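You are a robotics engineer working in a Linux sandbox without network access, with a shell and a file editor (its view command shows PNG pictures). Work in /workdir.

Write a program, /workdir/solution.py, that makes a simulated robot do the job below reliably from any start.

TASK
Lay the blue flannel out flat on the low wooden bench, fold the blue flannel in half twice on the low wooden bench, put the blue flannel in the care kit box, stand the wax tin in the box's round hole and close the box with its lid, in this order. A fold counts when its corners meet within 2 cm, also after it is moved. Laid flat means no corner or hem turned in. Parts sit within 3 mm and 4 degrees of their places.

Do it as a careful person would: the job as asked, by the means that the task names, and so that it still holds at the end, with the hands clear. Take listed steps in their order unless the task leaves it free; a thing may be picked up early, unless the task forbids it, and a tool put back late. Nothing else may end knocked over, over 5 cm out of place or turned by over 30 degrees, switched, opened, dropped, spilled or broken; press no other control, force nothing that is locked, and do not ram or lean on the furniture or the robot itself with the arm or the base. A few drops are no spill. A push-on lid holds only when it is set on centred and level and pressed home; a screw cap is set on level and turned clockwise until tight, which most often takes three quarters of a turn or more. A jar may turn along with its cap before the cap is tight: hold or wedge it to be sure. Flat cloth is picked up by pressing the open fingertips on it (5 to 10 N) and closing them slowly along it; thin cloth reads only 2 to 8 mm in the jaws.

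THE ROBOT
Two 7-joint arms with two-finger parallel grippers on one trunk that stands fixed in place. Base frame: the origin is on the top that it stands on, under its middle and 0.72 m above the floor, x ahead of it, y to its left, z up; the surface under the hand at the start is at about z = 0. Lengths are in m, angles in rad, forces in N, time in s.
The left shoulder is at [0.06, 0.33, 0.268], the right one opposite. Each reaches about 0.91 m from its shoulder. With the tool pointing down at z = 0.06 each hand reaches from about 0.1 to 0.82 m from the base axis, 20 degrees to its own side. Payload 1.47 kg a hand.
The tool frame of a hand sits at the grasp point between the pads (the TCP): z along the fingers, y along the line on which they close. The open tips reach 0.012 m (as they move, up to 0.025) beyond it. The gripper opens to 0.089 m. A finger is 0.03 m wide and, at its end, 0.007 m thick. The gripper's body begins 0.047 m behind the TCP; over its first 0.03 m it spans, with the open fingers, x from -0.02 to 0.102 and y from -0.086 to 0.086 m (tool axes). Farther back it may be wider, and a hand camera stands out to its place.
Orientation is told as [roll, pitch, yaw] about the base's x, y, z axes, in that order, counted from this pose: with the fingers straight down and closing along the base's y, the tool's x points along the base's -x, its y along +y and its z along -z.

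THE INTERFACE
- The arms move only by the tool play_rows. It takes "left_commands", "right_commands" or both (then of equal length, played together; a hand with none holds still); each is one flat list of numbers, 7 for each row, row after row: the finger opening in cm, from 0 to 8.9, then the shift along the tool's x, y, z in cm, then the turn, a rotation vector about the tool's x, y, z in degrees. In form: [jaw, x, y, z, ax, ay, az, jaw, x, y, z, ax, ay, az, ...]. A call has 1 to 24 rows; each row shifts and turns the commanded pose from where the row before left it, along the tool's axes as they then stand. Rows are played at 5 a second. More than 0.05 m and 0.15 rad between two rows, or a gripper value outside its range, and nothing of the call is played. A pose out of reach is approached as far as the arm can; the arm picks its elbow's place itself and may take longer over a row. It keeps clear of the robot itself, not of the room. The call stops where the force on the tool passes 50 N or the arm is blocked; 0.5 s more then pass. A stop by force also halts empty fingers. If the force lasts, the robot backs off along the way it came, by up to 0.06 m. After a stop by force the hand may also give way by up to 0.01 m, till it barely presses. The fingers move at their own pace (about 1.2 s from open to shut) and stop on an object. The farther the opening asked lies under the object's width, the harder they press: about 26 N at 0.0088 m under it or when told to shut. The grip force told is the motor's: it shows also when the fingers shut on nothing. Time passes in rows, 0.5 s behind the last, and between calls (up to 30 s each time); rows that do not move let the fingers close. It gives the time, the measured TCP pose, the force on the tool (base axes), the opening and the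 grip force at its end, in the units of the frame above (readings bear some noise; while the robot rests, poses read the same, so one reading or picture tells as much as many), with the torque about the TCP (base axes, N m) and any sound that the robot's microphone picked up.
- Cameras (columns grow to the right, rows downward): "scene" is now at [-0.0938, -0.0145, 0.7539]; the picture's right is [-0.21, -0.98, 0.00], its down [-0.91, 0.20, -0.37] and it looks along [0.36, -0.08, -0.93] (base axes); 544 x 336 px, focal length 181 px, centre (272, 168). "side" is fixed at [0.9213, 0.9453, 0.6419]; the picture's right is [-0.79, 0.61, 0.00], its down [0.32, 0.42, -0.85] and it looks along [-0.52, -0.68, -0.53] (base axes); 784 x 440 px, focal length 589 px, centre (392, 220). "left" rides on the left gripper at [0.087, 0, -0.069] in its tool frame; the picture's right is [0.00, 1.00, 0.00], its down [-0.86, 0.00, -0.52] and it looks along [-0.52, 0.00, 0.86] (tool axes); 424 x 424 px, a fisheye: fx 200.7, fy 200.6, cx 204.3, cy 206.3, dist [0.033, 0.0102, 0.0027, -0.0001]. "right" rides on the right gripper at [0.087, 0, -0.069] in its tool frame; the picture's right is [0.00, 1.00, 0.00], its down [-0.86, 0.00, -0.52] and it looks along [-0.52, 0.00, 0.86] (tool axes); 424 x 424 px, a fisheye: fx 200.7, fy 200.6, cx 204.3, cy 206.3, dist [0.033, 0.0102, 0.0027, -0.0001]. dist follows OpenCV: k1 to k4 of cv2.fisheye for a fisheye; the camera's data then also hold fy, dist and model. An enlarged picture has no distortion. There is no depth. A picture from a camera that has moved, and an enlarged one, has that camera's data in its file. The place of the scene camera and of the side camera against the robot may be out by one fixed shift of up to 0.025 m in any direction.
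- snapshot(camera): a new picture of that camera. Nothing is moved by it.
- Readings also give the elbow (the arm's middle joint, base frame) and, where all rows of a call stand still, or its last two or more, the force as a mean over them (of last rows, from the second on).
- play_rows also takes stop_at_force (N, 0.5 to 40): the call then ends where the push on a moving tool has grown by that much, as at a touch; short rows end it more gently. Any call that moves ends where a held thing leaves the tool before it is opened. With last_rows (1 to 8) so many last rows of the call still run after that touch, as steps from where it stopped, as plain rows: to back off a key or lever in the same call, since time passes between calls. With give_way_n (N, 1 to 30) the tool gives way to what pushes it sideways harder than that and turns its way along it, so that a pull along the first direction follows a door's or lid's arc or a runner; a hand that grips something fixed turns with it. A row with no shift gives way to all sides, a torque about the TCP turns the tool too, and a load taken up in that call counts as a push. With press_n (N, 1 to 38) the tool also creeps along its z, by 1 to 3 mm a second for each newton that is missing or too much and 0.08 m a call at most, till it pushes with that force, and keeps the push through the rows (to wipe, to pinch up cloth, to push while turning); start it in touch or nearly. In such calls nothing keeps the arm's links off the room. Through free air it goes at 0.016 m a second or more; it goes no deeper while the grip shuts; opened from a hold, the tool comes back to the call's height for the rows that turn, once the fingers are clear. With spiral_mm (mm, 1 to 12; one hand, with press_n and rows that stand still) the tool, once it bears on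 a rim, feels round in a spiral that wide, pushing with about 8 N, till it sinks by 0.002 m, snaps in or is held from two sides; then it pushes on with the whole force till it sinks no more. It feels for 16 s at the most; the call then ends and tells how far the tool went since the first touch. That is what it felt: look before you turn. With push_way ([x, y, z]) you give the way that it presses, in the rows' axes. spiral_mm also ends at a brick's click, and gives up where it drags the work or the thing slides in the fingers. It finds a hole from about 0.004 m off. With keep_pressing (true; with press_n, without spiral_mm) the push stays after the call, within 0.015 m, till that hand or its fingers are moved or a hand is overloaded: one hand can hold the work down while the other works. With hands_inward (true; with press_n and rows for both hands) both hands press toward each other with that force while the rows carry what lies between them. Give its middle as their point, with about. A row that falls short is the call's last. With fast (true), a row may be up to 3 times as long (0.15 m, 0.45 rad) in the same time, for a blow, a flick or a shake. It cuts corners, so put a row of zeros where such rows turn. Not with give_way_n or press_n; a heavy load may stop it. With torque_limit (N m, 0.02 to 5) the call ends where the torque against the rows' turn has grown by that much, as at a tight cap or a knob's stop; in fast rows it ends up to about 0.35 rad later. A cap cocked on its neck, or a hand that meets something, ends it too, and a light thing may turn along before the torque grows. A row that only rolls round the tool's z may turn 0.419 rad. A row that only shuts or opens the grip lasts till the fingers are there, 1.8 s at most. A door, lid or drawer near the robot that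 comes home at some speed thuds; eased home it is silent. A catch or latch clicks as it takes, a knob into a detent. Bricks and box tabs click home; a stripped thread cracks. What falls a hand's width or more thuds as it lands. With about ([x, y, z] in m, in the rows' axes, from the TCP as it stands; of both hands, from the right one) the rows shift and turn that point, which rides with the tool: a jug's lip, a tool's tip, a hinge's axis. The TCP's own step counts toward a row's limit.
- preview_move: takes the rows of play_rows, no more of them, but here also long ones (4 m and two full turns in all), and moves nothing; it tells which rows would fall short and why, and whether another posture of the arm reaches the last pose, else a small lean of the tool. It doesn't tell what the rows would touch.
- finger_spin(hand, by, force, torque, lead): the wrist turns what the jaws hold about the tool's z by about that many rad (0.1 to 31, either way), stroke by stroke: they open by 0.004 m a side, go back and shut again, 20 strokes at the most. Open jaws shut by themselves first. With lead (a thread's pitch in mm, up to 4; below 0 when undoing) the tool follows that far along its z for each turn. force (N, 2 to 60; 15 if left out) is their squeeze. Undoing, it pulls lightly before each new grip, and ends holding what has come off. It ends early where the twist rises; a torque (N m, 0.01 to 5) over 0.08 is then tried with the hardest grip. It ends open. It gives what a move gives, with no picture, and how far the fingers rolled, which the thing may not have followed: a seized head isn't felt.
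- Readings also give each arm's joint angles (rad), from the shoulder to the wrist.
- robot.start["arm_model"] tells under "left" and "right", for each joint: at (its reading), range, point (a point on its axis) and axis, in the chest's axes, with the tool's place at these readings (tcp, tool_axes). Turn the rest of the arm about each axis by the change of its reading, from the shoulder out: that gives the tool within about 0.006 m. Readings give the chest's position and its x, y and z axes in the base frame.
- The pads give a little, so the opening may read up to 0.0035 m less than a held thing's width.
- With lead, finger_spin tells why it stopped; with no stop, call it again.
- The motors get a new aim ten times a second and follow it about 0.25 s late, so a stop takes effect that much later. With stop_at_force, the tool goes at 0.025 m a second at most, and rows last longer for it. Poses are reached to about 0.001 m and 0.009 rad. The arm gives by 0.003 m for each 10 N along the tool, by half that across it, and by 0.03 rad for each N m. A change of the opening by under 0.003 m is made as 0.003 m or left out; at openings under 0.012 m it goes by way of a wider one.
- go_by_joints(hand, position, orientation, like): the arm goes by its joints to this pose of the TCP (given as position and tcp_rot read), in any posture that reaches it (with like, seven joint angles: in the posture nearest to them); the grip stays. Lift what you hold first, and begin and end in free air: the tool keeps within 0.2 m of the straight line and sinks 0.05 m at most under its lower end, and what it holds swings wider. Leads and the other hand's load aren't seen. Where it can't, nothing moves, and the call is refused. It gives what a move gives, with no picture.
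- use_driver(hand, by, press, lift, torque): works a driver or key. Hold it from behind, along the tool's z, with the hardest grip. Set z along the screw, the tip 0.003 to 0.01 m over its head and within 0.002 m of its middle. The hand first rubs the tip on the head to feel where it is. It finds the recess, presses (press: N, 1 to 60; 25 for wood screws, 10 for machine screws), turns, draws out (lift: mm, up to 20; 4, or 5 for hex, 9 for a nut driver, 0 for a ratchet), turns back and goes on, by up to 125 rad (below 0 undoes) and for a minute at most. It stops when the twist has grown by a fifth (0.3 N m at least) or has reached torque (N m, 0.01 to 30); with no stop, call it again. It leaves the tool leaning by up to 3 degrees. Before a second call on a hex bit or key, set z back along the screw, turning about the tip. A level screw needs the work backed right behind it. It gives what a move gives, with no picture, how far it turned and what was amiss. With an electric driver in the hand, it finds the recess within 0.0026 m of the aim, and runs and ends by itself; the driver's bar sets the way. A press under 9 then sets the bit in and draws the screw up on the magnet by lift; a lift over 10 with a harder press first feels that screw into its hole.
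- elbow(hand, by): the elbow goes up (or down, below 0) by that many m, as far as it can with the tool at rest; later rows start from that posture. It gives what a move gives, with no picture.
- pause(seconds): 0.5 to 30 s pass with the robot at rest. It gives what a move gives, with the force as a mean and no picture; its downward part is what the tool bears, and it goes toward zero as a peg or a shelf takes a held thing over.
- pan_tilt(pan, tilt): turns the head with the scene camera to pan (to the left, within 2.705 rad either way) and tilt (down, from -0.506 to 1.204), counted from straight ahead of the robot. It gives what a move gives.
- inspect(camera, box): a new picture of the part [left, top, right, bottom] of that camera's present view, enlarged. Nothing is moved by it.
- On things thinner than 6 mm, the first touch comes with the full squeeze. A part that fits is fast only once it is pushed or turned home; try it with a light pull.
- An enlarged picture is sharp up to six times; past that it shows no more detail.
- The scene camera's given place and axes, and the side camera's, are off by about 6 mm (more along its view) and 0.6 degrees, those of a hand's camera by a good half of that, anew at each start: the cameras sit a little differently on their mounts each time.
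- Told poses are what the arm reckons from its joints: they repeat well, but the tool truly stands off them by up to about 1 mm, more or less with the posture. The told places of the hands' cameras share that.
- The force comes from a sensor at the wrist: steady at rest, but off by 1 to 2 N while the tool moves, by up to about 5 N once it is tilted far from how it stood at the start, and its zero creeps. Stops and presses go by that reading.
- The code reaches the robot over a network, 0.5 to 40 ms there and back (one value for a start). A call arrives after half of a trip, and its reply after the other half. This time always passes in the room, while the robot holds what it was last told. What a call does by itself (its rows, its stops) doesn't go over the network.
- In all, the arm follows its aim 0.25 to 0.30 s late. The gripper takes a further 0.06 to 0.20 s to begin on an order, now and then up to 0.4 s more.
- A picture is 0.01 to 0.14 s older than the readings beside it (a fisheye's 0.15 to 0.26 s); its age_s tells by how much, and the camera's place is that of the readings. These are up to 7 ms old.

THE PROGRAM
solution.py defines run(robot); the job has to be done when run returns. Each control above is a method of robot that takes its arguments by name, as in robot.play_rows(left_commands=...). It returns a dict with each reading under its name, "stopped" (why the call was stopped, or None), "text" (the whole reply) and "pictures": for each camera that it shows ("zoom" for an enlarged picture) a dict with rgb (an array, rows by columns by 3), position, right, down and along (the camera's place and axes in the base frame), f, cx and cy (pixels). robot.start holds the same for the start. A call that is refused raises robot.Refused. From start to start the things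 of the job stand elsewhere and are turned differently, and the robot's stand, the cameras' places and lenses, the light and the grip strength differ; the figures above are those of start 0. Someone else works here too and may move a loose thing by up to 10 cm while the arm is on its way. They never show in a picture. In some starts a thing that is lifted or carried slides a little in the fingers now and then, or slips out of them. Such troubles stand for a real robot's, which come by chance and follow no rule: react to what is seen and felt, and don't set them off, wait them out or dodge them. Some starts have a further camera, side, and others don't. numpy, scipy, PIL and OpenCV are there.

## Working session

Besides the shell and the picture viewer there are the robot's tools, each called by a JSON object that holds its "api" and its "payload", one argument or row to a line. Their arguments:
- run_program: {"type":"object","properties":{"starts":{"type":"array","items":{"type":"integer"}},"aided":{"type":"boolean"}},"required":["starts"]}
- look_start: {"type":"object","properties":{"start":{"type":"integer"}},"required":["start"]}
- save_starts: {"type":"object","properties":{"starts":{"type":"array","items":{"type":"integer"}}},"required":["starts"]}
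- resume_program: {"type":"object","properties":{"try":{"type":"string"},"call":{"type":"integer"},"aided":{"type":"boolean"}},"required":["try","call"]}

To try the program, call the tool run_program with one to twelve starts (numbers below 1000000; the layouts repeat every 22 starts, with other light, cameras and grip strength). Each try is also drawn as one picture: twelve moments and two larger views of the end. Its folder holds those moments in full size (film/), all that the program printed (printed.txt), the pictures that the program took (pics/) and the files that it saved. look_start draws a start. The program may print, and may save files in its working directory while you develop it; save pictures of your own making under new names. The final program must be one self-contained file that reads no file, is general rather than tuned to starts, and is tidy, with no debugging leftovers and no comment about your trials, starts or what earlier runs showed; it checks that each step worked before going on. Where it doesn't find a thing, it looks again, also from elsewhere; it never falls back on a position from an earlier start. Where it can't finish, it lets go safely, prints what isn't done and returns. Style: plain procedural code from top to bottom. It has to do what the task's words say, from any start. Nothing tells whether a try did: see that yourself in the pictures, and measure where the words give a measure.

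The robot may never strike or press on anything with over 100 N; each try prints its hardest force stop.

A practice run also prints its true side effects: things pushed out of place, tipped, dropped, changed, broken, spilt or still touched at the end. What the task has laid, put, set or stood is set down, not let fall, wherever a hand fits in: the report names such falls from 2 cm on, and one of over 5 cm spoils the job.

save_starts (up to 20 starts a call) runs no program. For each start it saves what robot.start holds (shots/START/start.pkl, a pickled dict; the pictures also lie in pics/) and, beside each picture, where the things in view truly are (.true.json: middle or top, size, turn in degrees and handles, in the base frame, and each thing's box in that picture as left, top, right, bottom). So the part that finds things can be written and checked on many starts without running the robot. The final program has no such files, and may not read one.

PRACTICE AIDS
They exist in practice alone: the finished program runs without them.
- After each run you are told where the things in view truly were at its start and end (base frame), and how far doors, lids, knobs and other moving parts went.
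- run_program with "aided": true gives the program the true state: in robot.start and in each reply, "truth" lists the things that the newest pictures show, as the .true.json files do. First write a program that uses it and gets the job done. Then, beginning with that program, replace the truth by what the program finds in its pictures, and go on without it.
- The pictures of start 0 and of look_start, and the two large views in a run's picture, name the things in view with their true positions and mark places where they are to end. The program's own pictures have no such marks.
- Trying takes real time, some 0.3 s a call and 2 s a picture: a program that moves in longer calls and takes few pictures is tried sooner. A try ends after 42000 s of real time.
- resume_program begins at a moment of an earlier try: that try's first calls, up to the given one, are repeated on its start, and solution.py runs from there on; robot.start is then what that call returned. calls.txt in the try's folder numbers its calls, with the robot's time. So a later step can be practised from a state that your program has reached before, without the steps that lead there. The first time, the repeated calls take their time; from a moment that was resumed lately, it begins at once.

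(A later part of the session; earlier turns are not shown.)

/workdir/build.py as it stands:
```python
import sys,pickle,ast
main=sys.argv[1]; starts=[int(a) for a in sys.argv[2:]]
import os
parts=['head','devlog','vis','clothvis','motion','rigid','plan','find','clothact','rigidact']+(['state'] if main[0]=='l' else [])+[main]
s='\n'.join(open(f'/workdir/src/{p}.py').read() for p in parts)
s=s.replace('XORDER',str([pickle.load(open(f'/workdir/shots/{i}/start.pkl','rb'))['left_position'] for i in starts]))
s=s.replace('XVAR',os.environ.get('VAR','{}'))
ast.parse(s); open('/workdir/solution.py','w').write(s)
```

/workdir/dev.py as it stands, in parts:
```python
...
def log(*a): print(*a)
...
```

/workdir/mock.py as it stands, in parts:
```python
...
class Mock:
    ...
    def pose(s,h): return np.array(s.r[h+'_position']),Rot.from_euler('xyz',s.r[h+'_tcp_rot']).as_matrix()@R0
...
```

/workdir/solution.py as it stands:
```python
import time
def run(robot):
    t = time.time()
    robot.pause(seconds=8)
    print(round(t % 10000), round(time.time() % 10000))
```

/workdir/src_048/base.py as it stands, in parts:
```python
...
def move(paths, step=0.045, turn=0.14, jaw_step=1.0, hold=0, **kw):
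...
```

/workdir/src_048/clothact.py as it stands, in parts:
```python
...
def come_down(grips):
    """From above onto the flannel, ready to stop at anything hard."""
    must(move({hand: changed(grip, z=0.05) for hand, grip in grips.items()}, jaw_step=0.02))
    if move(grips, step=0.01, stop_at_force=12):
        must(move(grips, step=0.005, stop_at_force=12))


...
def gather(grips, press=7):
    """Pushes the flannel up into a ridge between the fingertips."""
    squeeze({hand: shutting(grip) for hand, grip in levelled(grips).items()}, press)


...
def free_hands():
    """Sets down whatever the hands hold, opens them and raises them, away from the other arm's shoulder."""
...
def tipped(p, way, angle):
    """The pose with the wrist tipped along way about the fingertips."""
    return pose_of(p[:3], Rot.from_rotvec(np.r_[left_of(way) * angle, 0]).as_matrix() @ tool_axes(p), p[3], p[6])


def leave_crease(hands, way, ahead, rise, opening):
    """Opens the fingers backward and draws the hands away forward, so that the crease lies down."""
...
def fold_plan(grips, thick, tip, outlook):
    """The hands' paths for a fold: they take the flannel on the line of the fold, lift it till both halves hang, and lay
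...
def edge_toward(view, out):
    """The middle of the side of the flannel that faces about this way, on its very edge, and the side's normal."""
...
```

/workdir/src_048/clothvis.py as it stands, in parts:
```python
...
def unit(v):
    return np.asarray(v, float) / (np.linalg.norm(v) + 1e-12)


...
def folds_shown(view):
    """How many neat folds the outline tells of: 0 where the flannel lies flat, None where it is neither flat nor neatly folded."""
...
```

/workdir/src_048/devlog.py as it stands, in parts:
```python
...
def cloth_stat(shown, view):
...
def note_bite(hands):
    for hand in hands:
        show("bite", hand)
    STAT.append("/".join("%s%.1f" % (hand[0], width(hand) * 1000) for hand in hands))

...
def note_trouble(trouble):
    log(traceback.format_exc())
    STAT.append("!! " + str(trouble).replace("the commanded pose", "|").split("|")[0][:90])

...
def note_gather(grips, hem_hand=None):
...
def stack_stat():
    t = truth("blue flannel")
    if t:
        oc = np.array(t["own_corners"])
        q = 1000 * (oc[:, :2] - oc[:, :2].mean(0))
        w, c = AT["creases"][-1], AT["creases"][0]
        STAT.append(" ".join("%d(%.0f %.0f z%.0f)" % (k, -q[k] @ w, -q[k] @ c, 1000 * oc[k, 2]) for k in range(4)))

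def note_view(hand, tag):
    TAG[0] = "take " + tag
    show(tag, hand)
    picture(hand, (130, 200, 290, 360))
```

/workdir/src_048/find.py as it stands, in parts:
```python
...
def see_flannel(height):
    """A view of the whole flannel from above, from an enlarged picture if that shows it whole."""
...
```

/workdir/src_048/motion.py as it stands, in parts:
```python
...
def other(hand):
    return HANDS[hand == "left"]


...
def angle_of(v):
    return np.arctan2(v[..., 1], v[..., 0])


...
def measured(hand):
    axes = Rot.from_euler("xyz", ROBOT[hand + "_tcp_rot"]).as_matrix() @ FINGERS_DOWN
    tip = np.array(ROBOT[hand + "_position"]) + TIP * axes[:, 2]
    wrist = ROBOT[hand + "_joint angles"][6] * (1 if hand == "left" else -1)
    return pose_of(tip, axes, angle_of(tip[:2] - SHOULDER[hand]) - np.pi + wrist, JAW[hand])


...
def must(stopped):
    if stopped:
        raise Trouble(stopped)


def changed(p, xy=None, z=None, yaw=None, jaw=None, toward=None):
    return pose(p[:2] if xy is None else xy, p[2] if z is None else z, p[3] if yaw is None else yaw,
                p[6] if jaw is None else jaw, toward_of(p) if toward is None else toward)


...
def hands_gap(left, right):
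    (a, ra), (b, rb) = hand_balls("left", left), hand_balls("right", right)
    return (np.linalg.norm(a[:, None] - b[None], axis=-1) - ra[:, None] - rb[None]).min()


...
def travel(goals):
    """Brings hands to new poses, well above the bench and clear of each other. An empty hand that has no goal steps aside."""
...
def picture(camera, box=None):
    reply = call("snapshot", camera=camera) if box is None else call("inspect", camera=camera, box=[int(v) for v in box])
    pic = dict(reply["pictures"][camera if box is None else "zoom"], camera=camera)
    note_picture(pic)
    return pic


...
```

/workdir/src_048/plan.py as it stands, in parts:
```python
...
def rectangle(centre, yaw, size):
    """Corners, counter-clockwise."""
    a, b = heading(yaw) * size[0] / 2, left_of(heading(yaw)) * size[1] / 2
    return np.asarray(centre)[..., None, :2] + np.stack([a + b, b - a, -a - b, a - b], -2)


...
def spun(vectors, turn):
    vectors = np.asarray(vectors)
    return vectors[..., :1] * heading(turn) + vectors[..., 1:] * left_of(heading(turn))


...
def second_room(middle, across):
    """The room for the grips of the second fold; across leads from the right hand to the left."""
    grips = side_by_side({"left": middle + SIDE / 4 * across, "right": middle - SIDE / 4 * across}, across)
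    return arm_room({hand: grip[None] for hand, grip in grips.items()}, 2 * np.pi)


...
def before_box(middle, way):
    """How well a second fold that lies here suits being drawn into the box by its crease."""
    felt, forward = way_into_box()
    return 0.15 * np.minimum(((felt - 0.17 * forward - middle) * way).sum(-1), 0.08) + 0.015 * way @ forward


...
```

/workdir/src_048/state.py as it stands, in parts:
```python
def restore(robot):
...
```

```bash
cd /workdir && cat mkresume.py src/state.py && cat src/l5.py && ls runs | tail -40 && cat seq.py && ./st.sh 048 200 | head -120
```

```text
"""mkresume.py NNN_S clock : writes src/state.py with what the program knew at the last picture before that clock"""
exec(open('/workdir/dev.py').read())
import re
d='runs/'+sys.argv[1].replace('_','_start'); t=float(sys.argv[2])
ev=[e for e in events(d) if e['clock']<=t]; e=ev[-1]
def tr(name):
    for x in ev[::-1]:
        r=etruth(x,name)
        if r: return r
box,lid,tin,cl=(tr(n) for n in('care kit box','maple box lid','red wax tin','blue flannel'))
calls=[l.split() for l in open(d+'/calls.txt') if re.match(r'\d+ ',l)]
n=[c for c in calls if float(c[1])<=e['clock']+0.051][-1]
print('call',n,e['tag'],e['clock'])
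side=glob.glob(d+'/pics/000_side.json')
s='def restore(robot):\n    ROBOT.update(robot.start, robot=robot)\n    ROBOT["bench pictures"] = []\n    JAW.update({h: (0 if ROBOT[h + "_grasp_force"] > 5 else width(h)) for h in HANDS})\n'
s+='    MOUNT.update({k: np.array(v) for k, v in %r.items()})\n'%{k:v.round(5).tolist() for k,v in e['mount'].items()}
s+='    AT.update(box=np.array(%r + [np.radians(%r), RIM, 0, 0]), lid=np.array(%r + [np.radians(%r), LID_TOP, 0, 0]), tin=np.array(%r + [0, TIN_TOP, 0, 0]), flannel=np.array(%r))\n'%(box['centre'][:2],box['yaw'],lid['centre'][:2],lid['yaw'],tin['centre'][:2],cl['centre'][:2])
learn_bench([evpic(x) for x in ev[:3]])
s+='    BENCH[:] = %r\n'%BENCH.round(4).tolist()
ways=re.findall(r'way(-?\d+)',open(d+'/log.txt').read().split('STAT')[-1])
s+='    AT["creases"] = [heading(np.radians(%s))]\n'%(ways[0] if ways else 0)
if side:
    p=json.load(open(side[0])); s+='    if type(robot).__name__ != "Mock": SIDECAM["side"] = {k: np.array(v) for k, v in %r.items()}\n'%{k:p[k] for k in('position','right','down','along','f','cx','cy')}
s+='    if type(robot).__name__ == "Mock": robot.cloth = rectangle(AT["flannel"], angle_of(AT["creases"][0]), (0.148, 0.296)); robot.box[:2] = AT["box"][:2]; robot.lid[:3] = AT["lid"][:3]\n'
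open('src/state.py','w').write(s); print(s)
def restore(robot):
    ROBOT.update(robot.start, robot=robot)
    ROBOT["bench pictures"] = []
    JAW.update({h: (0 if ROBOT[h + "_grasp_force"] > 5 else width(h)) for h in HANDS})
    MOUNT.update({k: np.array(v) for k, v in {'left': [0.00283, -0.00138, -0.00228, 0.00392, -0.00035, 0.00125], 'right': [0.0, 0.0, 0.0, 0.0, 0.0, 0.0]}.items()})
    AT.update(box=np.array([0.686, 0.254] + [np.radians(45.0), RIM, 0, 0]), lid=np.array([0.215, -0.185] + [np.radians(138.0), LID_TOP, 0, 0]), tin=np.array([0.112, -0.02] + [0, TIN_TOP, 0, 0]), flannel=np.array([0.402, 0.098]))
    BENCH[:] = [5.0161, 4.7735, 4.4613]
    AT["creases"] = [heading(np.radians(-52))]
    if type(robot).__name__ != "Mock": SIDECAM["side"] = {k: np.array(v) for k, v in {'position': [1.3127, -0.3746, 0.3526], 'right': [0.4056, 0.914, 0.0], 'down': [0.1938, -0.086, -0.9773], 'along': [-0.8933, 0.3964, -0.2121], 'f': 556.2, 'cx': 392.0, 'cy': 220.0}.items()}
    if type(robot).__name__ == "Mock": robot.cloth = rectangle(AT["flannel"], angle_of(AT["creases"][0]), (0.148, 0.296)); robot.box[:2] = AT["box"][:2]; robot.lid[:3] = AT["lid"][:3]

def fold_necked(view):
    crease, hem = (edge_toward(view, sign * AT["creases"][0], V["u"] * left_of(AT["creases"][0]))[0] for sign in (1, -1))
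    middle, across = (crease + hem) / 2, unit(hem - crease)
    hem_hand = "left" if second_room(middle, across) > second_room(middle, -across) else "right"
    ends = {hem_hand: hem, other(hem_hand): crease}
    grips = side_by_side(ends, unit(ends["left"] - ends["right"]))
    lean = V["lean"]
    grips[other(hem_hand)][6] = V["crease"]
    flat = changed(grips[hem_hand], xy=hem + (0.015 - V["over"]) * across, z=0.008, jaw=V["open"], toward=V["lean0"] * across)
    grips[hem_hand] = changed(flat, xy=hem + (0.015 * np.cos(lean) - V["depth"]) * across, z=0.0025 + 0.015 * np.sin(lean), toward=lean * across)
    thick, tip, hang = 0.0034, V["tip"], (SIDE - V["open"]) / 2
    landing = ((hang + 0.08, hang + 0.029, 0), (hang - 0.01, hang - 0.015, 0.3 * tip), (0.025, 0.019 + thick, tip), (0, 0.008 + thick, tip))
    middle, way, turn = landing_place(grips, landing, before_box)
    pivot, crease, paths = (grips["left"][:2] + grips["right"][:2]) / 2, middle + (CREASE - (V["open"] - 0.045) / 2) * way, {}
    for hand, grip in grips.items():
        higher = (0.015 * np.sin(lean) - 0.0037) * (hand == hem_hand)
        down = [tipped(changed(carried(grip, pivot, crease - behind * way, turn), z=z + higher, jaw=0), way, t) for behind, z, t in landing]
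        top = changed(grip, z=down[0][2], jaw=0)
        paths[hand] = np.array([flat if hand == hem_hand else grip, grip, top, carried(top, pivot, (pivot + crease - landing[0][0] * way) / 2, turn / 2)] + down)
    paths = best_turns(paths)
    if paths is None:
        raise Trouble("the hands have no room to fold")
    log("fold paths", paths, way_gap(paths["left"], paths["right"]))
    STAT.append("way%.0f turn%.0f" % (np.degrees(angle_of(way)), np.degrees(turn)))
    travel({hand: changed(path[0], z=0.1) for hand, path in paths.items()})
    grips = {hand: path[0] for hand, path in paths.items()}
    come_down({hand: with_opening(grip, grip[6]) for hand, grip in grips.items()})
    level = levelled(grips)
    rows = round(V["open"] / 0.01)
    squeeze({hand: [with_opening(grip, jaw) for jaw in (*np.linspace(grip[6], 0.013, rows), 0)] for hand, grip in level.items()}, 7)
    note_gather(grips, hem_hand)
    if width(hem_hand) > 0.0075:
        spy("fold ridge", np.r_[hem, 0.02], 0.1)
        neck = changed(paths[hem_hand][1], jaw=V["gap"])
        must(move({hem_hand: [changed(measured(hem_hand), z=0.005), changed(measured(hem_hand), z=0.006, jaw=V["gap"]), neck]}, turn=0.1))
        must(move({hem_hand: changed(neck, jaw=0)}, rest=2))
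        for _ in range(2):
            if ROBOT[hem_hand + "_grasp_force"] < 15:
                call("pause", seconds=0.6)
        note_bite(HANDS)
        note_gather(grips, hem_hand)
    else:
        paths[hem_hand] = np.array([changed(tipped(p, -spun(across, t), lean), z=p[2] - (0.015 * np.sin(lean) - 0.001)) for p, t in zip(paths[hem_hand], (0, 0, 0, turn / 2, turn, turn, turn, turn))])
        log(paths[hem_hand])
    spy("fold pinched", np.r_[hem, 0.02], 0.1)
    AT["flannel"], AT["creases"] = middle, [spun(AT["creases"][0], turn), way]
    must(move({hand: path[2:5] for hand, path in paths.items()}, step=0.025, rest=2))
    note_bite(paths)
    TAG[0] = "gathered"; picture(hem_hand, (110, 150, 310, 350))
    spy("fold top", np.mean([path[4][:3] for path in paths.values()], 0) - [0, 0, 0.06], 0.18)
    must(move({hand: path[5:] for hand, path in paths.items()}, step=0.02))
    spy("fold landed", np.r_[middle, 0.01], 0.15)
    leave_crease(HANDS, way, V["open"] / 2 + 0.013, 0.006, 0.036)
    spy("fold left", np.r_[middle, 0.01], 0.15)


def run(robot):
    restore(robot)
    V.update({"open": 0.07, "crease": 0.065, "gap": 0.018, "over": 0.012, "depth": 0.008, "lean": 0.35, "lean0": 0.0, "tip": 0.55, "u": 0, "box": 0, "inside": 0.032})
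    V.update(XVAR)
    try:
        view = see_flannel(0.33)
        fold_necked(view)
        if type(robot).__name__ == "Mock": robot.cloth = rectangle(AT["flannel"], angle_of(AT["creases"][0]), (0.148, 0.148))
        view = see_flannel(0.26); cloth_stat(folds_shown(view), view)
        if V["box"]:
            into_box(view)
            view = see_flannel(0.26); cloth_stat(folds_shown(view), view)
    except Trouble as e:
        note_trouble(e); free_hands()
    log("STAT", *STAT)
    print(*STAT, "real", round(time.time() - T0))
045_start8
045_start9
046_start0
046_start1
046_start11
046_start12
046_start14
046_start15
046_start17
046_start22
046_start23
046_start5
046_start6
046_start7
047_start1
047_start10
047_start11
047_start12
047_start13
047_start16
047_start2
047_start3
047_start4
047_start5
047_start8
047_start9
048_start1
048_start10
048_start11
048_start13
048_start16
048_start19
048_start2
048_start3
048_start4
048_start5
048_start8
048_start9
049_start1
050_start2
"""seq.py rundir t0 t1 tagregex cols height : montage of pictures in a time window"""
exec(open('/workdir/dev.py').read())
import re
ims=[]
for spec in sys.argv[4:]:
    d,t0,t1=spec.split(':'); d='runs/'+d.replace('_','_start')
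    for e in events(d):
        if float(t0)<=e['clock']<=float(t1) and re.fullmatch(sys.argv[1],e['tag']):
            im=cv2.imread(e['file']); im=(255*(im/255.)**0.55).astype(np.uint8) if e['tag']=='gathered' else im; H=int(sys.argv[3])
            if e['camera']=='side' and im.shape[1]>im.shape[0]*1.4: c=(im.shape[1]-int(im.shape[0]*1.4))//2; im=im[:,c:im.shape[1]-c]
            im=cv2.resize(im,(int(im.shape[1]*H/im.shape[0]),H),interpolation=cv2.INTER_AREA); ims.append(label(im,'%s %.0f %s'%(d[14:],e['clock'],e['tag'])))
n=int(sys.argv[2]); rows=[np.hstack(ims[k:k+n]) for k in range(0,len(ims),n)]; W=max(r.shape[1] for r in rows)
cv2.imwrite('/tmp/a.png',np.vstack([np.pad(r,((0,0),(0,W-r.shape[1]),(0,0))) for r in rows])); print(len(ims))
== start1
 31s s- a0.30 [102 116] o0.29 z60: (l2* r3)drag37 tease l2(60,50):70 tease r3(60,30):54 share0.99 
 70s s- a0.43 [131 138 207 215] o0.44 z44: (l2* r3) (60,60)z0.0 l2.9 (60,60)z-0.1 r2.6 span262 
 137s s- a0.97 D14/16 [278 289 289 293] o0.96 z15: hem0 295 lx:40/rx:30 
 158s s0 a1.00 D14/12 [288 289 295 295] o0.99 z9: diag 13 in45 pull8.3 
 178s s0 a1.01 D-1/-3 [288 294 296 298] o0.99 z7: way-51 turn-7 tip0.35 l2.9/r2.9 sym-131,-130,124,132 l2.9/r2.9 
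 217s s1 a0.52 [2 6] o0.51 z10: hem l way-6 turn-45 tip0.55 
   d10 r0.30 l3.8/r3.8 sym127,-133,-132,121 l3.8/r3.8 
 262s s- a0.28 [23] o0.27 z28: 0(9 1 z2) 1(6 -7 z1) 2(-14 2 z1) 3(-1 5 z6) askew0.0/1.1 peel171/106 skim l2.9/r2.9 span114 LIMIT
== start2
 32s s- a0.28 [ 89 100] o0.28 z64: (l2* r3)drag12 tease l2(22,24):70 tease r3(60,44):60 share0.99 
 69s s- a0.31 [90 99] o0.32 z47: (l2* r3) tease l2(48,16):70 
 96s s- a0.40 [ 96 133 196 211] o0.40 z43: (l2* r3) (54,16)z0.6 l6.3 (60,60)z-0.1 r2.8 span260 
 160s s- a0.84 [207 274 288 295] o0.83 z32: (l1* r0) (60,60)z0.5 l2.8 (60,60)z0.3 r2.4 span257 
 223s s- a0.99 D9/11 [284 286 291 295] o0.97 z10: hem0 297 lx:37/rx:37 
 245s s0 a1.00 D8/8 [291 292 292 293] o1.00 z9: diag 13 in45 pull7.1 LIMIT
== start3
 32s s- a0.30 [ 97 108] o0.29 z58: (l2* r3)drag34 tease l2(60,28):70 tease r3(60,18):70 share0.61 
 67s s- a0.35 [118 119] o0.34 z57: (l2* rx)drag206 tease l2(28,54):70 
 94s s- a0.38 [108 120 178 191] o0.36 z48: (l2* r3) (28,60)z0.3 l2.9 (38,46)z0.1 r7.9 span264 
 161s s- a0.89 D36/29 [244 263 289 292] o0.86 z24: hem0 297 lx:74/rx:20 
 184s s- a0.99 D32/29 [269 290 293 293] o0.96 z18: hem1 273 lx:0/rx:41 
 204s s- a1.00 D26/21 [278 289 291 296] o0.97 z11: hem2 296 lx:28/rx:28 
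 228s s0 a1.00 D26/19 [283 289 295 297] o0.97 z9: diag 13 in45 pull10.7 LIMIT
== start4
 32s s- a0.30 [101 109] o0.30 z57: (l2* r3) tease l2(60,50):70 
 60s s- a0.38 [107 113] o0.38 z47: (l2* r3) (60,60)z0.2 l2.3 (60,60)z0.0 r2.9 span262 
 129s s- a0.97 D20/15 [275 284 286 293] o0.95 z14: hem0 304 lx:45/rx:31 
 150s s0 a0.99 D14/14 [284 287 293 295] o0.97 z8: diag 13 in45 pull9.0 
 170s s0 a1.01 D-1/-2 [289 293 296 296] o1.00 z7: way-56 turn-15 tip0.35 l2.3/r2.9 sym-130,-132,124,132 l2.3/r2.9 
 214s s1 a0.52 [2 4] o0.52 z8: hem l way-3 turn-38 tip0.55 
   d10 r0.30 l4.1/r4.1 sym134,-131,-131,131 l4.1/r4.1 
 260s s2 a0.27 [29] o0.27 z23: 0(8 6 z1) 1(4 1 z2) 2(-16 -9 z1) 3(5 2 z17) dress5  F-0.4 LIMIT
== start5
 32s s- a0.28 [ 76 111] o0.28 z54: (l2* r3)drag36 tease r3(60,32):46 
 70s s- a0.30 [ 48 111] o0.30 z55: (l2* r3) (60,46)z-0.2 l3.2 (42,60)z0.5 r2.6 span245 
 136s s- a0.96 D27/26 [276 288 288 290] o0.95 z12: hem0 277 lx:31/rx:31 
 156s s0 a0.99 D22/20 [287 289 292 294] o0.98 z8: diag 13 in45 pull11.0 
 180s s0 a1.00 D1/0 [291 293 294 297] o1.00 z6: way-53 turn-7 tip0.35 l2.9/r2.9 sym-132,-141,119,131 l2.9/r2.9 
 221s s- a0.53 [17 32] o0.54 z15: askew0.0/0.0 peel127/246 skim l2.6/r2.6 span254 LIMIT
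== start8
 34s s- a0.33 [ 95 110] o0.33 z54: (l2* r3) tease l2(60,30):58 
 61s s- a0.37 [108 115] o0.37 z52: (l2* r3) (60,38)z0.0 l2.7 (60,60)z-0.3 r2.7 span261 
 129s s- a0.90 D30/24 [264 267 282 294] o0.88 z30: hem0 290 lx:55/rx:32 
 151s s0 a0.99 D27/24 [282 288 291 294] o0.98 z11: diag 13 in45 pull12.3 
 170s s0 a1.00 D3/-0 [289 292 293 295] o0.99 z10: way-49 turn-7 tip0.35 l3.2/r2.7 sym-131,-133,126,126 l2.7/r2.7 
 211s s1 a0.52 [6 7] o0.52 z11: hem l way3 turn-38 tip0.55 
   d13 r0.20 l4.4 l9.2/r5.6 sym129,-131,-132,125 l5.2/r3.6 
 261s s2 a0.28 [13] o0.27 z26: 0(6 2 z2) 1(3 -6 z2) 2(-5 2 z1) 3(-4 2 z9) dress5  F-0.7 LIMIT
== start9
 30s s- a0.30 [ 95 109] o0.30 z62: (l2* r3)drag25 tease l2(38,32):70 
 58s s- a0.35 [106 108] o0.36 z47: (l2* r3) (60,60)z0.6 l2.9 (60,60)z-0.1 r2.9 span257 
 130s s- a0.97 D24/17 [277 284 287 293] o0.96 z14: hem0 304 lx:21/rx:29 
 151s s0 a0.99 D17/16 [286 287 293 294] o0.98 z7: diag 13 in45 pull9.7 
 170s s0 a1.00 D-2/-1 [289 293 293 295] o0.99 z8: way-52 turn-15 tip0.35 l2.9/r2.9 sym-131,-131,125,129 l2.9/r2.9 
 210s s1 a0.52 [2 4] o0.51 z10: hem l way-6 turn-45 tip0.55 
   d10 r0.30 l4.1/r3.2 sym131,-134,-134,130 l4.1/r2.9 
 253s s2 a0.27 [17] o0.26 z21: 0(7 2 z2) 1(3 -3 z1) 2(-9 -3 z1) 3(-1 5 z6) dress5  F0.6 LIMIT
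== start10
 30s s- a0.32 [ 96 108] o0.32 z53: (l2 r3*) tease l2(60,34):70 tease r3(60,44):70 share0.51 
 66s s- a0.35 [111 114] o0.35 z49: (l2* r3) tease l2(28,38):62 
 93s s- a0.34 [110 114] o0.33 z48: (l2* r3) (34,42)z0.6 l3.2 (60,40)z-0.1 r2.7 span267 
 160s s- a0.89 D28/28 [242 286 289 291] o0.88 z32: hem0 291 lx:28/rx:6 
 181s s- a0.94 D28/30 [269 284 292 292] o0.93 z22: (l1* r0) (60,60)z0.1 l2.7 (60,60)z-0.3 r2.4 span251 LIMIT
== start11
 31s s- a0.30 [ 78 107] o0.30 z55: (l2* r3) tease l2(60,34):70 
 60s s- a0.38 [104 104] o0.39 z47: (l2* r3) (60,60)z-0.1 l2.7 (60,60)z0.4 r2.7 span245 
 131s s- a0.97 D19/18 [277 281 290 291] o0.97 z14: hem0 297 lx:42/rx:40 
 151s s0 a0.99 D16/13 [286 289 294 295] o0.99 z7: diag 13 in45 pull8.6 
 170s s0 a1.01 D3/1 [291 295 296 296] o1.00 z7: way-59 turn-15 tip0.35 l2.7/r2.7 sym-132,-130,126,130 l2.7/r2.7 
 211s s1 a0.52 [3 5] o0.52 z10: hem l way-6 turn-38 tip0.55 
   d13 r0.20 l4.0 l4.5/r2.7 sym125,-131,-132,117 l4.5/r2.7 
 258s s- a0.28 [22] o0.26 z35: 0(10 -1 z3) 1(3 -5 z2) 2(-5 -5 z1) 3(-8 10 z3) askew0.0/1.1 peel173/97 skim l2.5/r2.7 span93 LIMIT
== start13
 32s s- a0.29 [ 97 117] o0.28 z55: (l2* r3)drag38 tease l2(60,24):70 tease r3(60,44):70 share0.64 
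 65s s- a0.37 [112 124 142 208] o0.36 z55: (l2* r3) (44,56)z0.0 l3.2 (60,60)z-0.3 r2.9 span267 
 131s s- a0.96 D18/13 [274 284 290 295] o0.93 z16: hem0 306 lx:43/rx:43 
 152s s0 a1.00 D21/20 [288 289 293 294] o0.99 z7: diag 13 in45 pull10.8 
 170s s0 a1.00 D0/-2 [291 293 294 294] o0.99 z7: way-54 turn-7 tip0.35 l2.9/r2.9 sym-132,-130,127,129 l2.9/r2.9 
 210s s1 a0.52 [2 5] o0.51 z12: hem l way13 turn-22 tip0.55 
   d13 r0.20 l5.6/r3.6 sym133,-133,-134,128 l5.6/r3.6 
 258s s2 a0.27 [17] o0.26 z19: 0(7 4 z3) 1(2 -4 z2) 2(-9 -1 z1) 3(0 1 z7) dress5  F0.0 LIMIT
== start16
 32s s- a0.25 [ 89 118] o0.25 z54: (l2* r3)drag62 tease l2(24,58):70 tease r3(60,50):70 share0.84 refused 
 70s s- a0.41 [105 126 198 202] o0.41 z44: (l2* r3) (60,58)z0.1 l2.7 (60,60)z0.0 r2.7 span262 
 145s s- a0.96 D19/24 [277 284 288 288] o0.96 z15: hem0 290 lx:29/rx:42 
 166s s0 a1.00 D12/12 [286 288 295 296] o0.98 z8: diag 13 in45 pull8.4 
 185s s0 a1.01 D-1/-0 [289 294 296 296] o1.00 z8: way-53 turn-15 tip0.35 l2.7/r2.7 sym-131,-130,126,129 l2.7/r2.7 
 224s s1 a0.52 [3 4] o0.51 z9: hem l way7 turn-30 tip0.55 
   d13 r0.20 l3.3 l3.3/r3.6 sym132,-130,-129,131 
   d13 r0.20 l3.3 l4.5/r5.7 sym134,-129,-128,134 l4.5/r3.9 
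 313s s2 a0.27 [20] o0.27 z15: 0(7 1 z2) 1(3 -6 z1) 2(-13 1 z2) 3(4 3 z6) dress5  F-0.2 LIMIT
== start19
 34s s- a0.29 [ 79 113] o0.30 z62: (l2* r3)drag32 (60,60)z0.3 l2.7 (60,58)z-0.2 r2.3 span257 
 102s s- a0.97 D20/19 [276 286 286 292] o0.95 z15: hem0 303 lx:42/rx:42 
 124s s0 a1.00 D21/20 [288 289 295 296] o0.99 z7: diag 13 in45 pull11.0 
 144s s0 a1.00 D-1/-3 [290 291 294 295] o0.98 z6: way-53 turn-7 tip0.35 l2.7/r2.7 sym-131,-130,127,131 l2.7/r2.7 
 184s s1 a0.52 [1 6] o0.51 z10: hem l way14 turn-22 tip0.55 
   d10 r0.30 l4.0/r4.4 sym135,-132,-131,130 l4.0/r4.0 
 232s s2 a0.27 [18] o0.27 z23: 0(7 2 z2) 1(4 -6 z1) 2(-11 4 z2) 3(-0 -1 z10) dress5  F0.3 
 245s s2 a0.27 [18] o0.27 z23: 0(7 2 z2) 1(4 -6 z1) 2(-11 3 z2) 3(0 1 z7) l8.8 l6.1 l3.6 
 271s s2 a0.26 [7] o0.26 z25: 0(3 2 z8) 1(0 -4 z7) 2(-3 2 z7) 3(-1 -1 z13) dress5  F0.4 LIMIT
```

```bash
cd /workdir && ls runs/048_start*/pics/000_side.json; for s in 19 9 13; do cat runs/048_start$s/pics/000_side.json | tr -d '\n ' | cut -c1-250; echo; done; python3 seq.py 'fold pinched|fold landed|zoom' 4 260 048_19:183:235 048_9:209:255 048_13:209:260; cat mock.py | head -80
```

```text
runs/048_start1/pics/000_side.json
runs/048_start10/pics/000_side.json
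runs/048_start11/pics/000_side.json
runs/048_start13/pics/000_side.json
runs/048_start16/pics/000_side.json
runs/048_start19/pics/000_side.json
runs/048_start2/pics/000_side.json
runs/048_start3/pics/000_side.json
runs/048_start4/pics/000_side.json
runs/048_start5/pics/000_side.json
runs/048_start8/pics/000_side.json
runs/048_start9/pics/000_side.json
{"position":[1.054,0.9124,0.6163],"right":[-0.6834,0.7301,0.0],"down":[0.3562,0.3334,-0.8729],"along":[-0.6373,-0.5965,-0.4879],"f":604.4,"cx":392.0,"cy":220.0,"age_s":0.126}

{"position":[0.7936,-0.8031,0.6325],"right":[0.8461,0.533,0.0],"down":[0.2671,-0.424,-0.8654],"along":[-0.4612,0.7322,-0.5012],"f":568.5,"cx":392.0,"cy":220.0,"age_s":0.041}

{"position":[1.4364,0.1484,0.3572],"right":[0.0678,0.9977,0.0],"down":[0.2215,-0.0151,-0.9751],"along":[-0.9728,0.0662,-0.222],"f":543.4,"cx":392.0,"cy":220.0,"age_s":0.068}

12
"""Kinematic stand-in for the robot with a crude renderer: lets all code paths run and checks row limits."""
import sys,pickle,numpy as np,glob,json,os,cv2
from scipy.spatial.transform import Rotation as Rot
R0=np.diag([-1.,1,-1])
rng=np.random.default_rng(0)
TEX=1+0.12*cv2.GaussianBlur(rng.normal(size=(1600,1600)),(0,0),2)*5
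def H(a): return np.array([np.cos(a),np.sin(a)])
def rect(c,yaw,a,b): u,v=H(yaw)*a/2,H(yaw+np.pi/2)*b/2; return np.array([u+v,v-u,-u-v,u-v])+c[:2]
class Mock:
    class Refused(Exception): pass
    def __init__(s,i):
        s.start=pickle.load(open(f'/workdir/shots/{i}/start.pkl','rb')); th={}
        for f in glob.glob(f'/workdir/shots/{i}/pics/*.true.json'):
            for t in json.load(open(f))['things']: th[t['name']]=t
        s.r={k:v for k,v in s.start.items() if k!='pictures'}
        s.box=np.r_[np.array(th['care kit box inside']['top'][:2])+[-.0248,.0248],np.pi/4,0]
        s.lid=np.r_[th['maple box lid']['centre'][:2],np.radians(th['maple box lid']['yaw']),0]; s.tin=np.r_[th['red wax tin']['centre'][:2],0,0]
        oc=np.array(th['blue flannel']['own_corners'])[:,:2]; d=oc[2]-oc[3]; n=np.array([d[1],-d[0]])/np.linalg.norm(d)*0.13
        s.cloth=np.array([oc[3]+n,oc[2]+n,oc[2],oc[3]]); s.own=None; s.held=None; s.cam=s.start['pictures']['left']; s.tell(); s.start['truth']=s.r['truth']; s.start['pictures']={}
    def tell(s):
        oc=np.c_[s.cloth if s.own is None else s.own,[0]*4]
        s.r['truth']=[dict(name='blue flannel',own_corners=oc.tolist(),centre=[*s.cloth.mean(0),0],top_z=.01,lies_open=.99)]+[dict(name=n,centre=[*p[:2],p[3]],yaw=np.degrees(p[2]),tilt=0) for n,p in(('care kit box',s.box),('maple box lid',s.lid),('red wax tin',s.tin))]
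    def pose(s,h): return np.array(s.r[h+'_position']),Rot.from_euler('xyz',s.r[h+'_tcp_rot']).as_matrix()@R0
    def play_rows(s,fast=False,**k):
        s.r['stopped']=None
        for h in('left','right'):
            if h+'_commands' not in k: continue
            rows=np.array(k[h+'_commands']).reshape(-1,7); assert len(rows)<=24
            p,R=s.pose(h); q=list(s.r[h+'_joint angles']); sh=np.array([.06,.33 if h=='left' else -.33]); q[2]=0
            for r in rows:
                m=3 if fast else 1
                assert np.linalg.norm(r[1:4])<=5*m and np.radians(np.linalg.norm(r[4:]))<=.15*m and 0<=r[0]<=8.9,r
                a0=np.arctan2(*(p[:2]-sh)[::-1]); dp=R@r[1:4]/100; p=p+dp;R=R@Rot.from_rotvec(r[4:],degrees=True).as_matrix()
                q[6]+=(-np.radians(r[6])-(np.arctan2(*(p[:2]-sh)[::-1])-a0))*(1 if h=='left' else -1)
                w=p-0.0*R[:,2]-0.3*R[:,2]; d=np.linalg.norm([np.linalg.norm(w[:2]-sh)-0.076,w[2]-0.321])
                if d>0.655 or abs(q[6])>3.05: print('  !! out of range',h,p.round(3),round(d,3),round(q[6],2))
                if h=='left':
                    if s.held is not None: s.held+=[dp[0],dp[1],-np.radians(r[6]),dp[2]]
                    if r[0]>0.1: s.held=None
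                    elif s.held is None:
                        for t in(s.tin,s.lid):
                            if np.linalg.norm(t[:2]-p[:2])<.01 and p[2]<t[3]+.05: s.held=t
            if k.get('stop_at_force') in (3,4) and h=='left':
                dz=(0.053 if s.held is s.lid else 0.018 if s.held is s.tin else 0.048 if s.lid[3]>0.02 else 0.037)+0.025-p[2]; p=p+[0,0,dz]
                if s.held is not None: s.held[3]+=dz
            if k.get('press_n') and p[2]<0.04: p[2]=0.0263
            s.r[h+'_position']=list(p);s.r[h+'_tcp_rot']=list(Rot.from_matrix(R@R0).as_euler('xyz'));s.r[h+'_joint angles']=q
            s.r[h+'_grip_width']=max(rows[-1,0]/100,.004 if (k.get('press_n') or 9)>6 else .0025) if s.held is None or h=='right' else (.051 if s.held is s.tin else .02);s.r[h+'_grasp_force']=25
        s.r['clock']+=len(rows)*.2+.5
        return dict(s.r,pictures={})
    def go_by_joints(s,hand,position,orientation,like):
        p0,R0_=s.pose(hand); s.r['stopped']=None; s.r[hand+'_joint angles']=list(like); s.r[hand+'_position']=list(position); s.r[hand+'_tcp_rot']=list(orientation); s.r['clock']+=1.5
        p,R=s.pose(hand); sh=np.array([.06,.33 if hand=='left' else -.33]); w=p-0.3*R[:,2]; d=np.linalg.norm([np.linalg.norm(w[:2]-sh)-0.076,w[2]-0.321])
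        if d>0.655 or abs(like[6])>3.05: print('  !! joints out of range',hand,p.round(3),round(d,3),round(like[6],2))
        if hand=='left' and s.held is not None: s.held+=[*(p-p0)[:2],np.arctan2(R[1,0],R[0,0])-np.arctan2(R0_[1,0],R0_[0,0]),(p-p0)[2]]
        return dict(s.r,pictures={})
    def pause(s,seconds): return dict(s.r,pictures={})
    def camera(s,h):
        p,R=s.pose(h); al=np.array([-.52,0,.854]); return dict(s.cam,position=p+R@[.087,0,-.069],right=R[:,1],along=R@al,down=R@np.cross(al,[0,1,0]))
    def render(s,c):
        eye,d=s.g['rays'](c,np.stack(np.meshgrid(np.arange(424.),np.arange(424.)),-1),np.zeros(6)); d[...,2]=np.minimum(d[...,2],-1e-3)
        at=lambda z:(eye+d*((z-eye[2])/d[...,2:]))[...,:2]
        def loc(p,z): q=at(z+p[3])-p[:2]; return q@H(p[2]),q@H(p[2]+np.pi/2)
        ij=((at(0)+.5)*1000).astype(int)%1600; im=TEX[ij[...,0],ij[...,1]][...,None]*np.array([160,120,90.])
        u,v=loc(s.box,.005); ins=(abs(u)<.106)&(abs(v)<.141); im[ins]=(65,80,65); im[ins&(v>.065)]=(130,75,55)
        u,v=loc(s.box,.015); im[(abs(u)<.106)&(abs(v-.103)<.038)&(np.hypot(u,v-.1)>.027)]=(225,185,115)
        q=at(.002); e=np.roll(s.cloth,-1,0)-s.cloth; cr=np.array([e[k,0]*(q[...,1]-s.cloth[k,1])-e[k,1]*(q[...,0]-s.cloth[k,0]) for k in range(4)])
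        im[(cr>0).all(0)|(cr<0).all(0)]=(70,120,190)
        for z in np.linspace(0.005,.044,12):
            u,v=loc(s.box,z); o=np.maximum(abs(u)-.106,abs(v)-.141); im[(o<0)&(o>-.006)]=(130,75,55)
        u,v=loc(s.tin,.032); im[np.hypot(u,v)<.026]=(150,140,135); im[np.hypot(u,v)<.0205]=(110,100,97)
        u,v=loc(s.lid,.01); im[(abs(u)<.106)&(abs(v)<.141)]=(225,185,115)
        u,v=loc(s.lid,.025); im[np.hypot(u,v)<.01]=(170,120,20)
        s.tell(); return dict(c,rgb=np.clip(cv2.GaussianBlur(im,(0,0),.7),0,255).astype(np.uint8))
    def snapshot(s,camera): p=s.render(s.camera(camera)); return dict(s.r,pictures={camera:p})
    def inspect(s,camera,box):
        assert min(box)>=0 and max(box)<=424,box
        c=s.camera(camera); _,d=s.g['rays'](c,np.array([[(box[0]+box[2])/2,(box[1]+box[3])/2]]),np.zeros(6)); al=d[0]; ri=np.cross(c['down'],al); ri/=np.linalg.norm(ri)
        p=s.render(dict(position=c['position'],along=al,right=ri,down=np.cross(al,ri),f=212/np.tan((box[2]-box[0])/400),cx=212,cy=212)); return dict(s.r,pictures={'zoom':p})
def hook(g,m):
```

View /tmp/a.png

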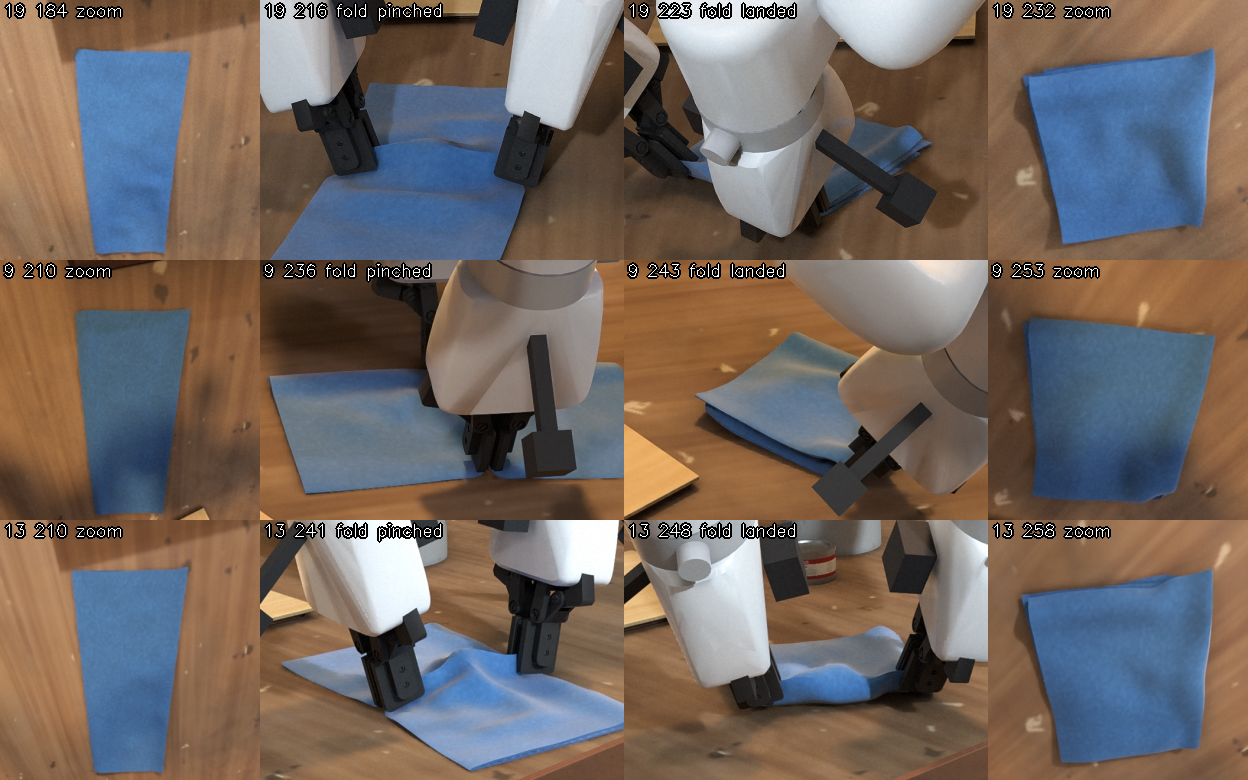

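```bash
cd /workdir && python3 mkresume.py 048_13 210.5 | head -3; sed -n 80,120p mock.py; cat > src/l6.py <<'EOF'

def fold_tent(view):
    crease, hem = (edge_toward(view, sign * AT["creases"][0])[0] for sign in (1, -1))
    middle, across = (crease + hem) / 2, unit(hem - crease)
    hem_hand = "left" if second_room(middle, across) > second_room(middle, -across) else "right"
    crease_hand = other(hem_hand)
    grips = {hem_hand: pose(hem - V["in"] * across, 0.012, angle_of(-across), 0.045, V["after"] * across),
             crease_hand: pose(crease + 0.017 * across, 0.012, angle_of(across), 0.045, -0.25 * across)}
    plan = fold_plan(grips, 0.0034, 0.55, lambda middle, way, turn: before_box(middle, way))
    paths = plan["paths"]
    grips = {hand: path[0] for hand, path in paths.items()}
    bite = changed(grips[hem_hand], toward=V["lean"] * across, jaw=V["g"], z=0.007 + 0.015 * V["lean"])
    travel({hem_hand: changed(bite, z=0.1), crease_hand: changed(grips[crease_hand], z=0.1)})
    must(move({hem_hand: changed(bite, z=0.045)}, jaw_step=0.02))
    gather({crease_hand: grips[crease_hand]})
    held = measured(crease_hand)
    for h in V["lifts"]:
        draw = 0.116 - np.sqrt(0.116**2 - (h + 0.017) ** 2)
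        up = changed(tipped(held, -across, V["pitch"] * h / V["lifts"][-1]), xy=held[:2] + draw * across, z=held[2] + h)
        STAT.append("gap%.0f" % (1000 * hands_gap(*((bite, up) if hem_hand == "left" else (up, bite)))))
        must(move({crease_hand: up}, step=0.01))
        note_view(hem_hand, "tent %.0f" % (1000 * h))
        spy("fold tent", np.r_[middle, 0.02], 0.13)
    if V["press"]:
        gather({hem_hand: bite}, V["press"])
    else:
        come_down({hem_hand: bite})
        must(move({hem_hand: changed(bite, jaw=0)}, jaw_step=0.009, rest=3))
    note_gather(grips, hem_hand)
    spy("fold pinched", np.r_[middle, 0.02], 0.13)
    must(move({hem_hand: changed(grips[hem_hand], z=held[2] + h, jaw=0), crease_hand: changed(held, z=held[2] + h)}, step=0.01))
    AT["flannel"], AT["creases"] = plan["middle"], [spun(AT["creases"][0], plan["turn"]), plan["way"]]
    must(move({hand: path[1:4] for hand, path in paths.items()}, step=0.025, rest=2))
    note_bite(paths)
    TAG[0] = "gathered"; picture(hem_hand, (110, 150, 310, 350))
    spy("fold top", np.mean([path[3][:3] for path in paths.values()], 0) - [0, 0, 0.06], 0.18)
    must(move({hand: path[4:] for hand, path in paths.items()}, step=0.02))
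    spy("fold landed", np.r_[plan["middle"], 0.01], 0.15)
    leave_crease(HANDS, plan["way"], 0.0355, 0.006, 0.036)
    spy("fold left", np.r_[plan["middle"], 0.01], 0.15)


def run(robot):
    restore(robot)
    V.update({"in": 0.025, "lean": 0.3, "after": 0.05, "g": 0.045, "lifts": (0.001, 0.02, 0.035, 0.05), "pitch": 0.0, "press": 6, "draw": 0.007})
    V.update(XVAR)
    try:
        view = see_flannel(0.33)
        fold_tent(view)
        if type(robot).__name__ == "Mock": robot.cloth = rectangle(AT["flannel"], angle_of(AT["creases"][0]), (0.148, 0.148))
        view = see_flannel(0.26); cloth_stat(folds_shown(view), view); stack_stat()
    except Trouble as e:
        note_trouble(e); free_hands()
    log("STAT", *STAT)
    print(*STAT, "real", round(time.time() - T0))
EOF
python3 build.py l6 && python3 mock.py 13; grep -n "210\.\|209\." runs/048_start13/calls.txt | head
```

```text
call ['145', '209.8', 's', 'play_rows'] zoom 209.8
def restore(robot):
    ROBOT.update(robot.start, robot=robot)
def hook(g,m):
    def after(name,f):
        o=g[name]
        def w(*a,**k): r=o(*a,**k); f(r,*a); m.tell(); return r
        g[name]=w
    AT=g['AT']; ang=g['angle_of']
    def sp(r,plan): m.own=None; m.cloth=rect(plan['centre'],ang(plan['along']),.296,.28)
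    def st(r,*a): m.cloth=rect(m.cloth.mean(0),ang(m.cloth[0]-m.cloth[1]),.296,.296); m.cloth[[1,3]]+=(m.cloth.mean(0)-m.cloth[[1,3]])*.02;m.cloth[[0,2]]-=(m.cloth.mean(0)-m.cloth[[0,2]])*.02
    def fo(r,*a): m.cloth=rect(AT["flannel"],ang(AT["creases"][-1]),.148,.296 if len(AT["creases"])==1 else .15); m.own=m.cloth[[1,2,2,1]] if len(AT["creases"])==1 else None
    def bo(r,*a): m.cloth=rect(m.box[:2]+.035*H(-np.pi/4),m.box[2],.15,.15)
    after('lay_out',sp); after('fold',fo); after('into_box',bo); after('smooth',st)
    o=g['second_corner']
    def sc(first,corner,near,bite):
        p=corner['point']; d=(near-p)/np.linalg.norm(near-p); n=np.array([-d[1],d[0]])*(1-2*corner['side'])*.12
        m.cloth=np.array([p,p+.26*d,p+.26*d+n,p+n]); m.tell(); return o(first,corner,near,bite)
    g['second_corner']=sc
if __name__=='__main__':
    for i in sys.argv[1:]:
        os.makedirs('/tmp/mock'+i,exist_ok=True);os.chdir('/tmp/mock'+i)
        if os.path.exists('log.txt'): os.remove('log.txt')
        g={};exec(compile(open('/workdir/solution.py').read(),'/workdir/solution.py','exec'),g);m=Mock(int(i));m.g=g;hook(g,m);g['run'](m);print(i,*g['STAT'])
way13 turn-22 tip0.55 r4.0 gap56 gap52 gap48 gap45 l2.5 sym-149,-149,147,147 l4.0/r4.0 
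 40s s2 a0.25 [148 148 148 148] o0.99 z10: 0(-74 -74 z0) 1(-74 74 z0) 2(74 74 z0) 3(74 -74 z0) real 3
13 way13 turn-22 tip0.55 r4.0 gap56 gap52 gap48 gap45 l2.5 sym-149,-149,147,147 l4.0/r4.0 
 40s s2 a0.25 [148 148 148 148] o0.99 z10: 0(-74 -74 z0) 1(-74 74 z0) 2(74 74 z0) 3(74 -74 z0)
145:145 209.8 s play_rows
146:146 209.9 s snapshot
147:147 210.0 s inspect
```

{"api": "resume_program", "payload": {
  "try": "048_start13",
  "call": 145,
  "aided": true
}}

```text
start 13: the program ran to its end; ended at 267 s after 47 calls; force stops 0; side effects: none; picture: runs/051_start13/film.png
truly, at the start (base frame, m): blue flannel middle [0.359, 0.099, 0.017], its own corners [[0.329, 0.005, 0.008], [0.42, 0.082, 0.002], [0.388, 0.195, 0.003], [0.251, 0.062, 0.002]], 28% lying open; low wooden bench top [0.297, 0.17, 0.0], turned 45.0 degrees; care kit box inside top [0.711, 0.23, 0.005], turned 45.0 degrees; red wax tin middle [0.126, -0.011, 0.016], turned 74.0 degrees; maple box lid middle [0.22, -0.223, 0.018], turned 43.0 degrees
truly, at the end (base frame, m): blue flannel middle [0.402, 0.044, 0.004], its own corners [[0.319, 0.101, 0.003], [0.323, 0.097, 0.002], [0.333, 0.113, 0.002], [0.323, 0.089, 0.006]], 27% lying open; low wooden bench top [0.297, 0.17, 0.0], turned 45.0 degrees; care kit box inside top [0.711, 0.23, 0.005], turned 45.0 degrees; red wax tin middle [0.126, -0.011, 0.016], turned 74.0 degrees; maple box lid middle [0.22, -0.223, 0.018], turned 43.0 degrees; care kit box middle [0.686, 0.254, 0.022], turned 45.0 degrees
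way13 turn-22 tip0.55 r4.0 gap56 gap52 gap49 gap46 l5.6 sym127,-120,-121,122 l3.6/r3.6 
 267s s2 a0.28 [26] o0.27 z21: 0(5 2 z3) 1(2 -3 z2) 2(-11 11 z2) 3(4 -10 z6) real 1932
```

```bash
cd /workdir; python3 seq.py 'take.*|gathered|fold.*|zoom' 5 250 051_13:210:270
```

```text
16
```

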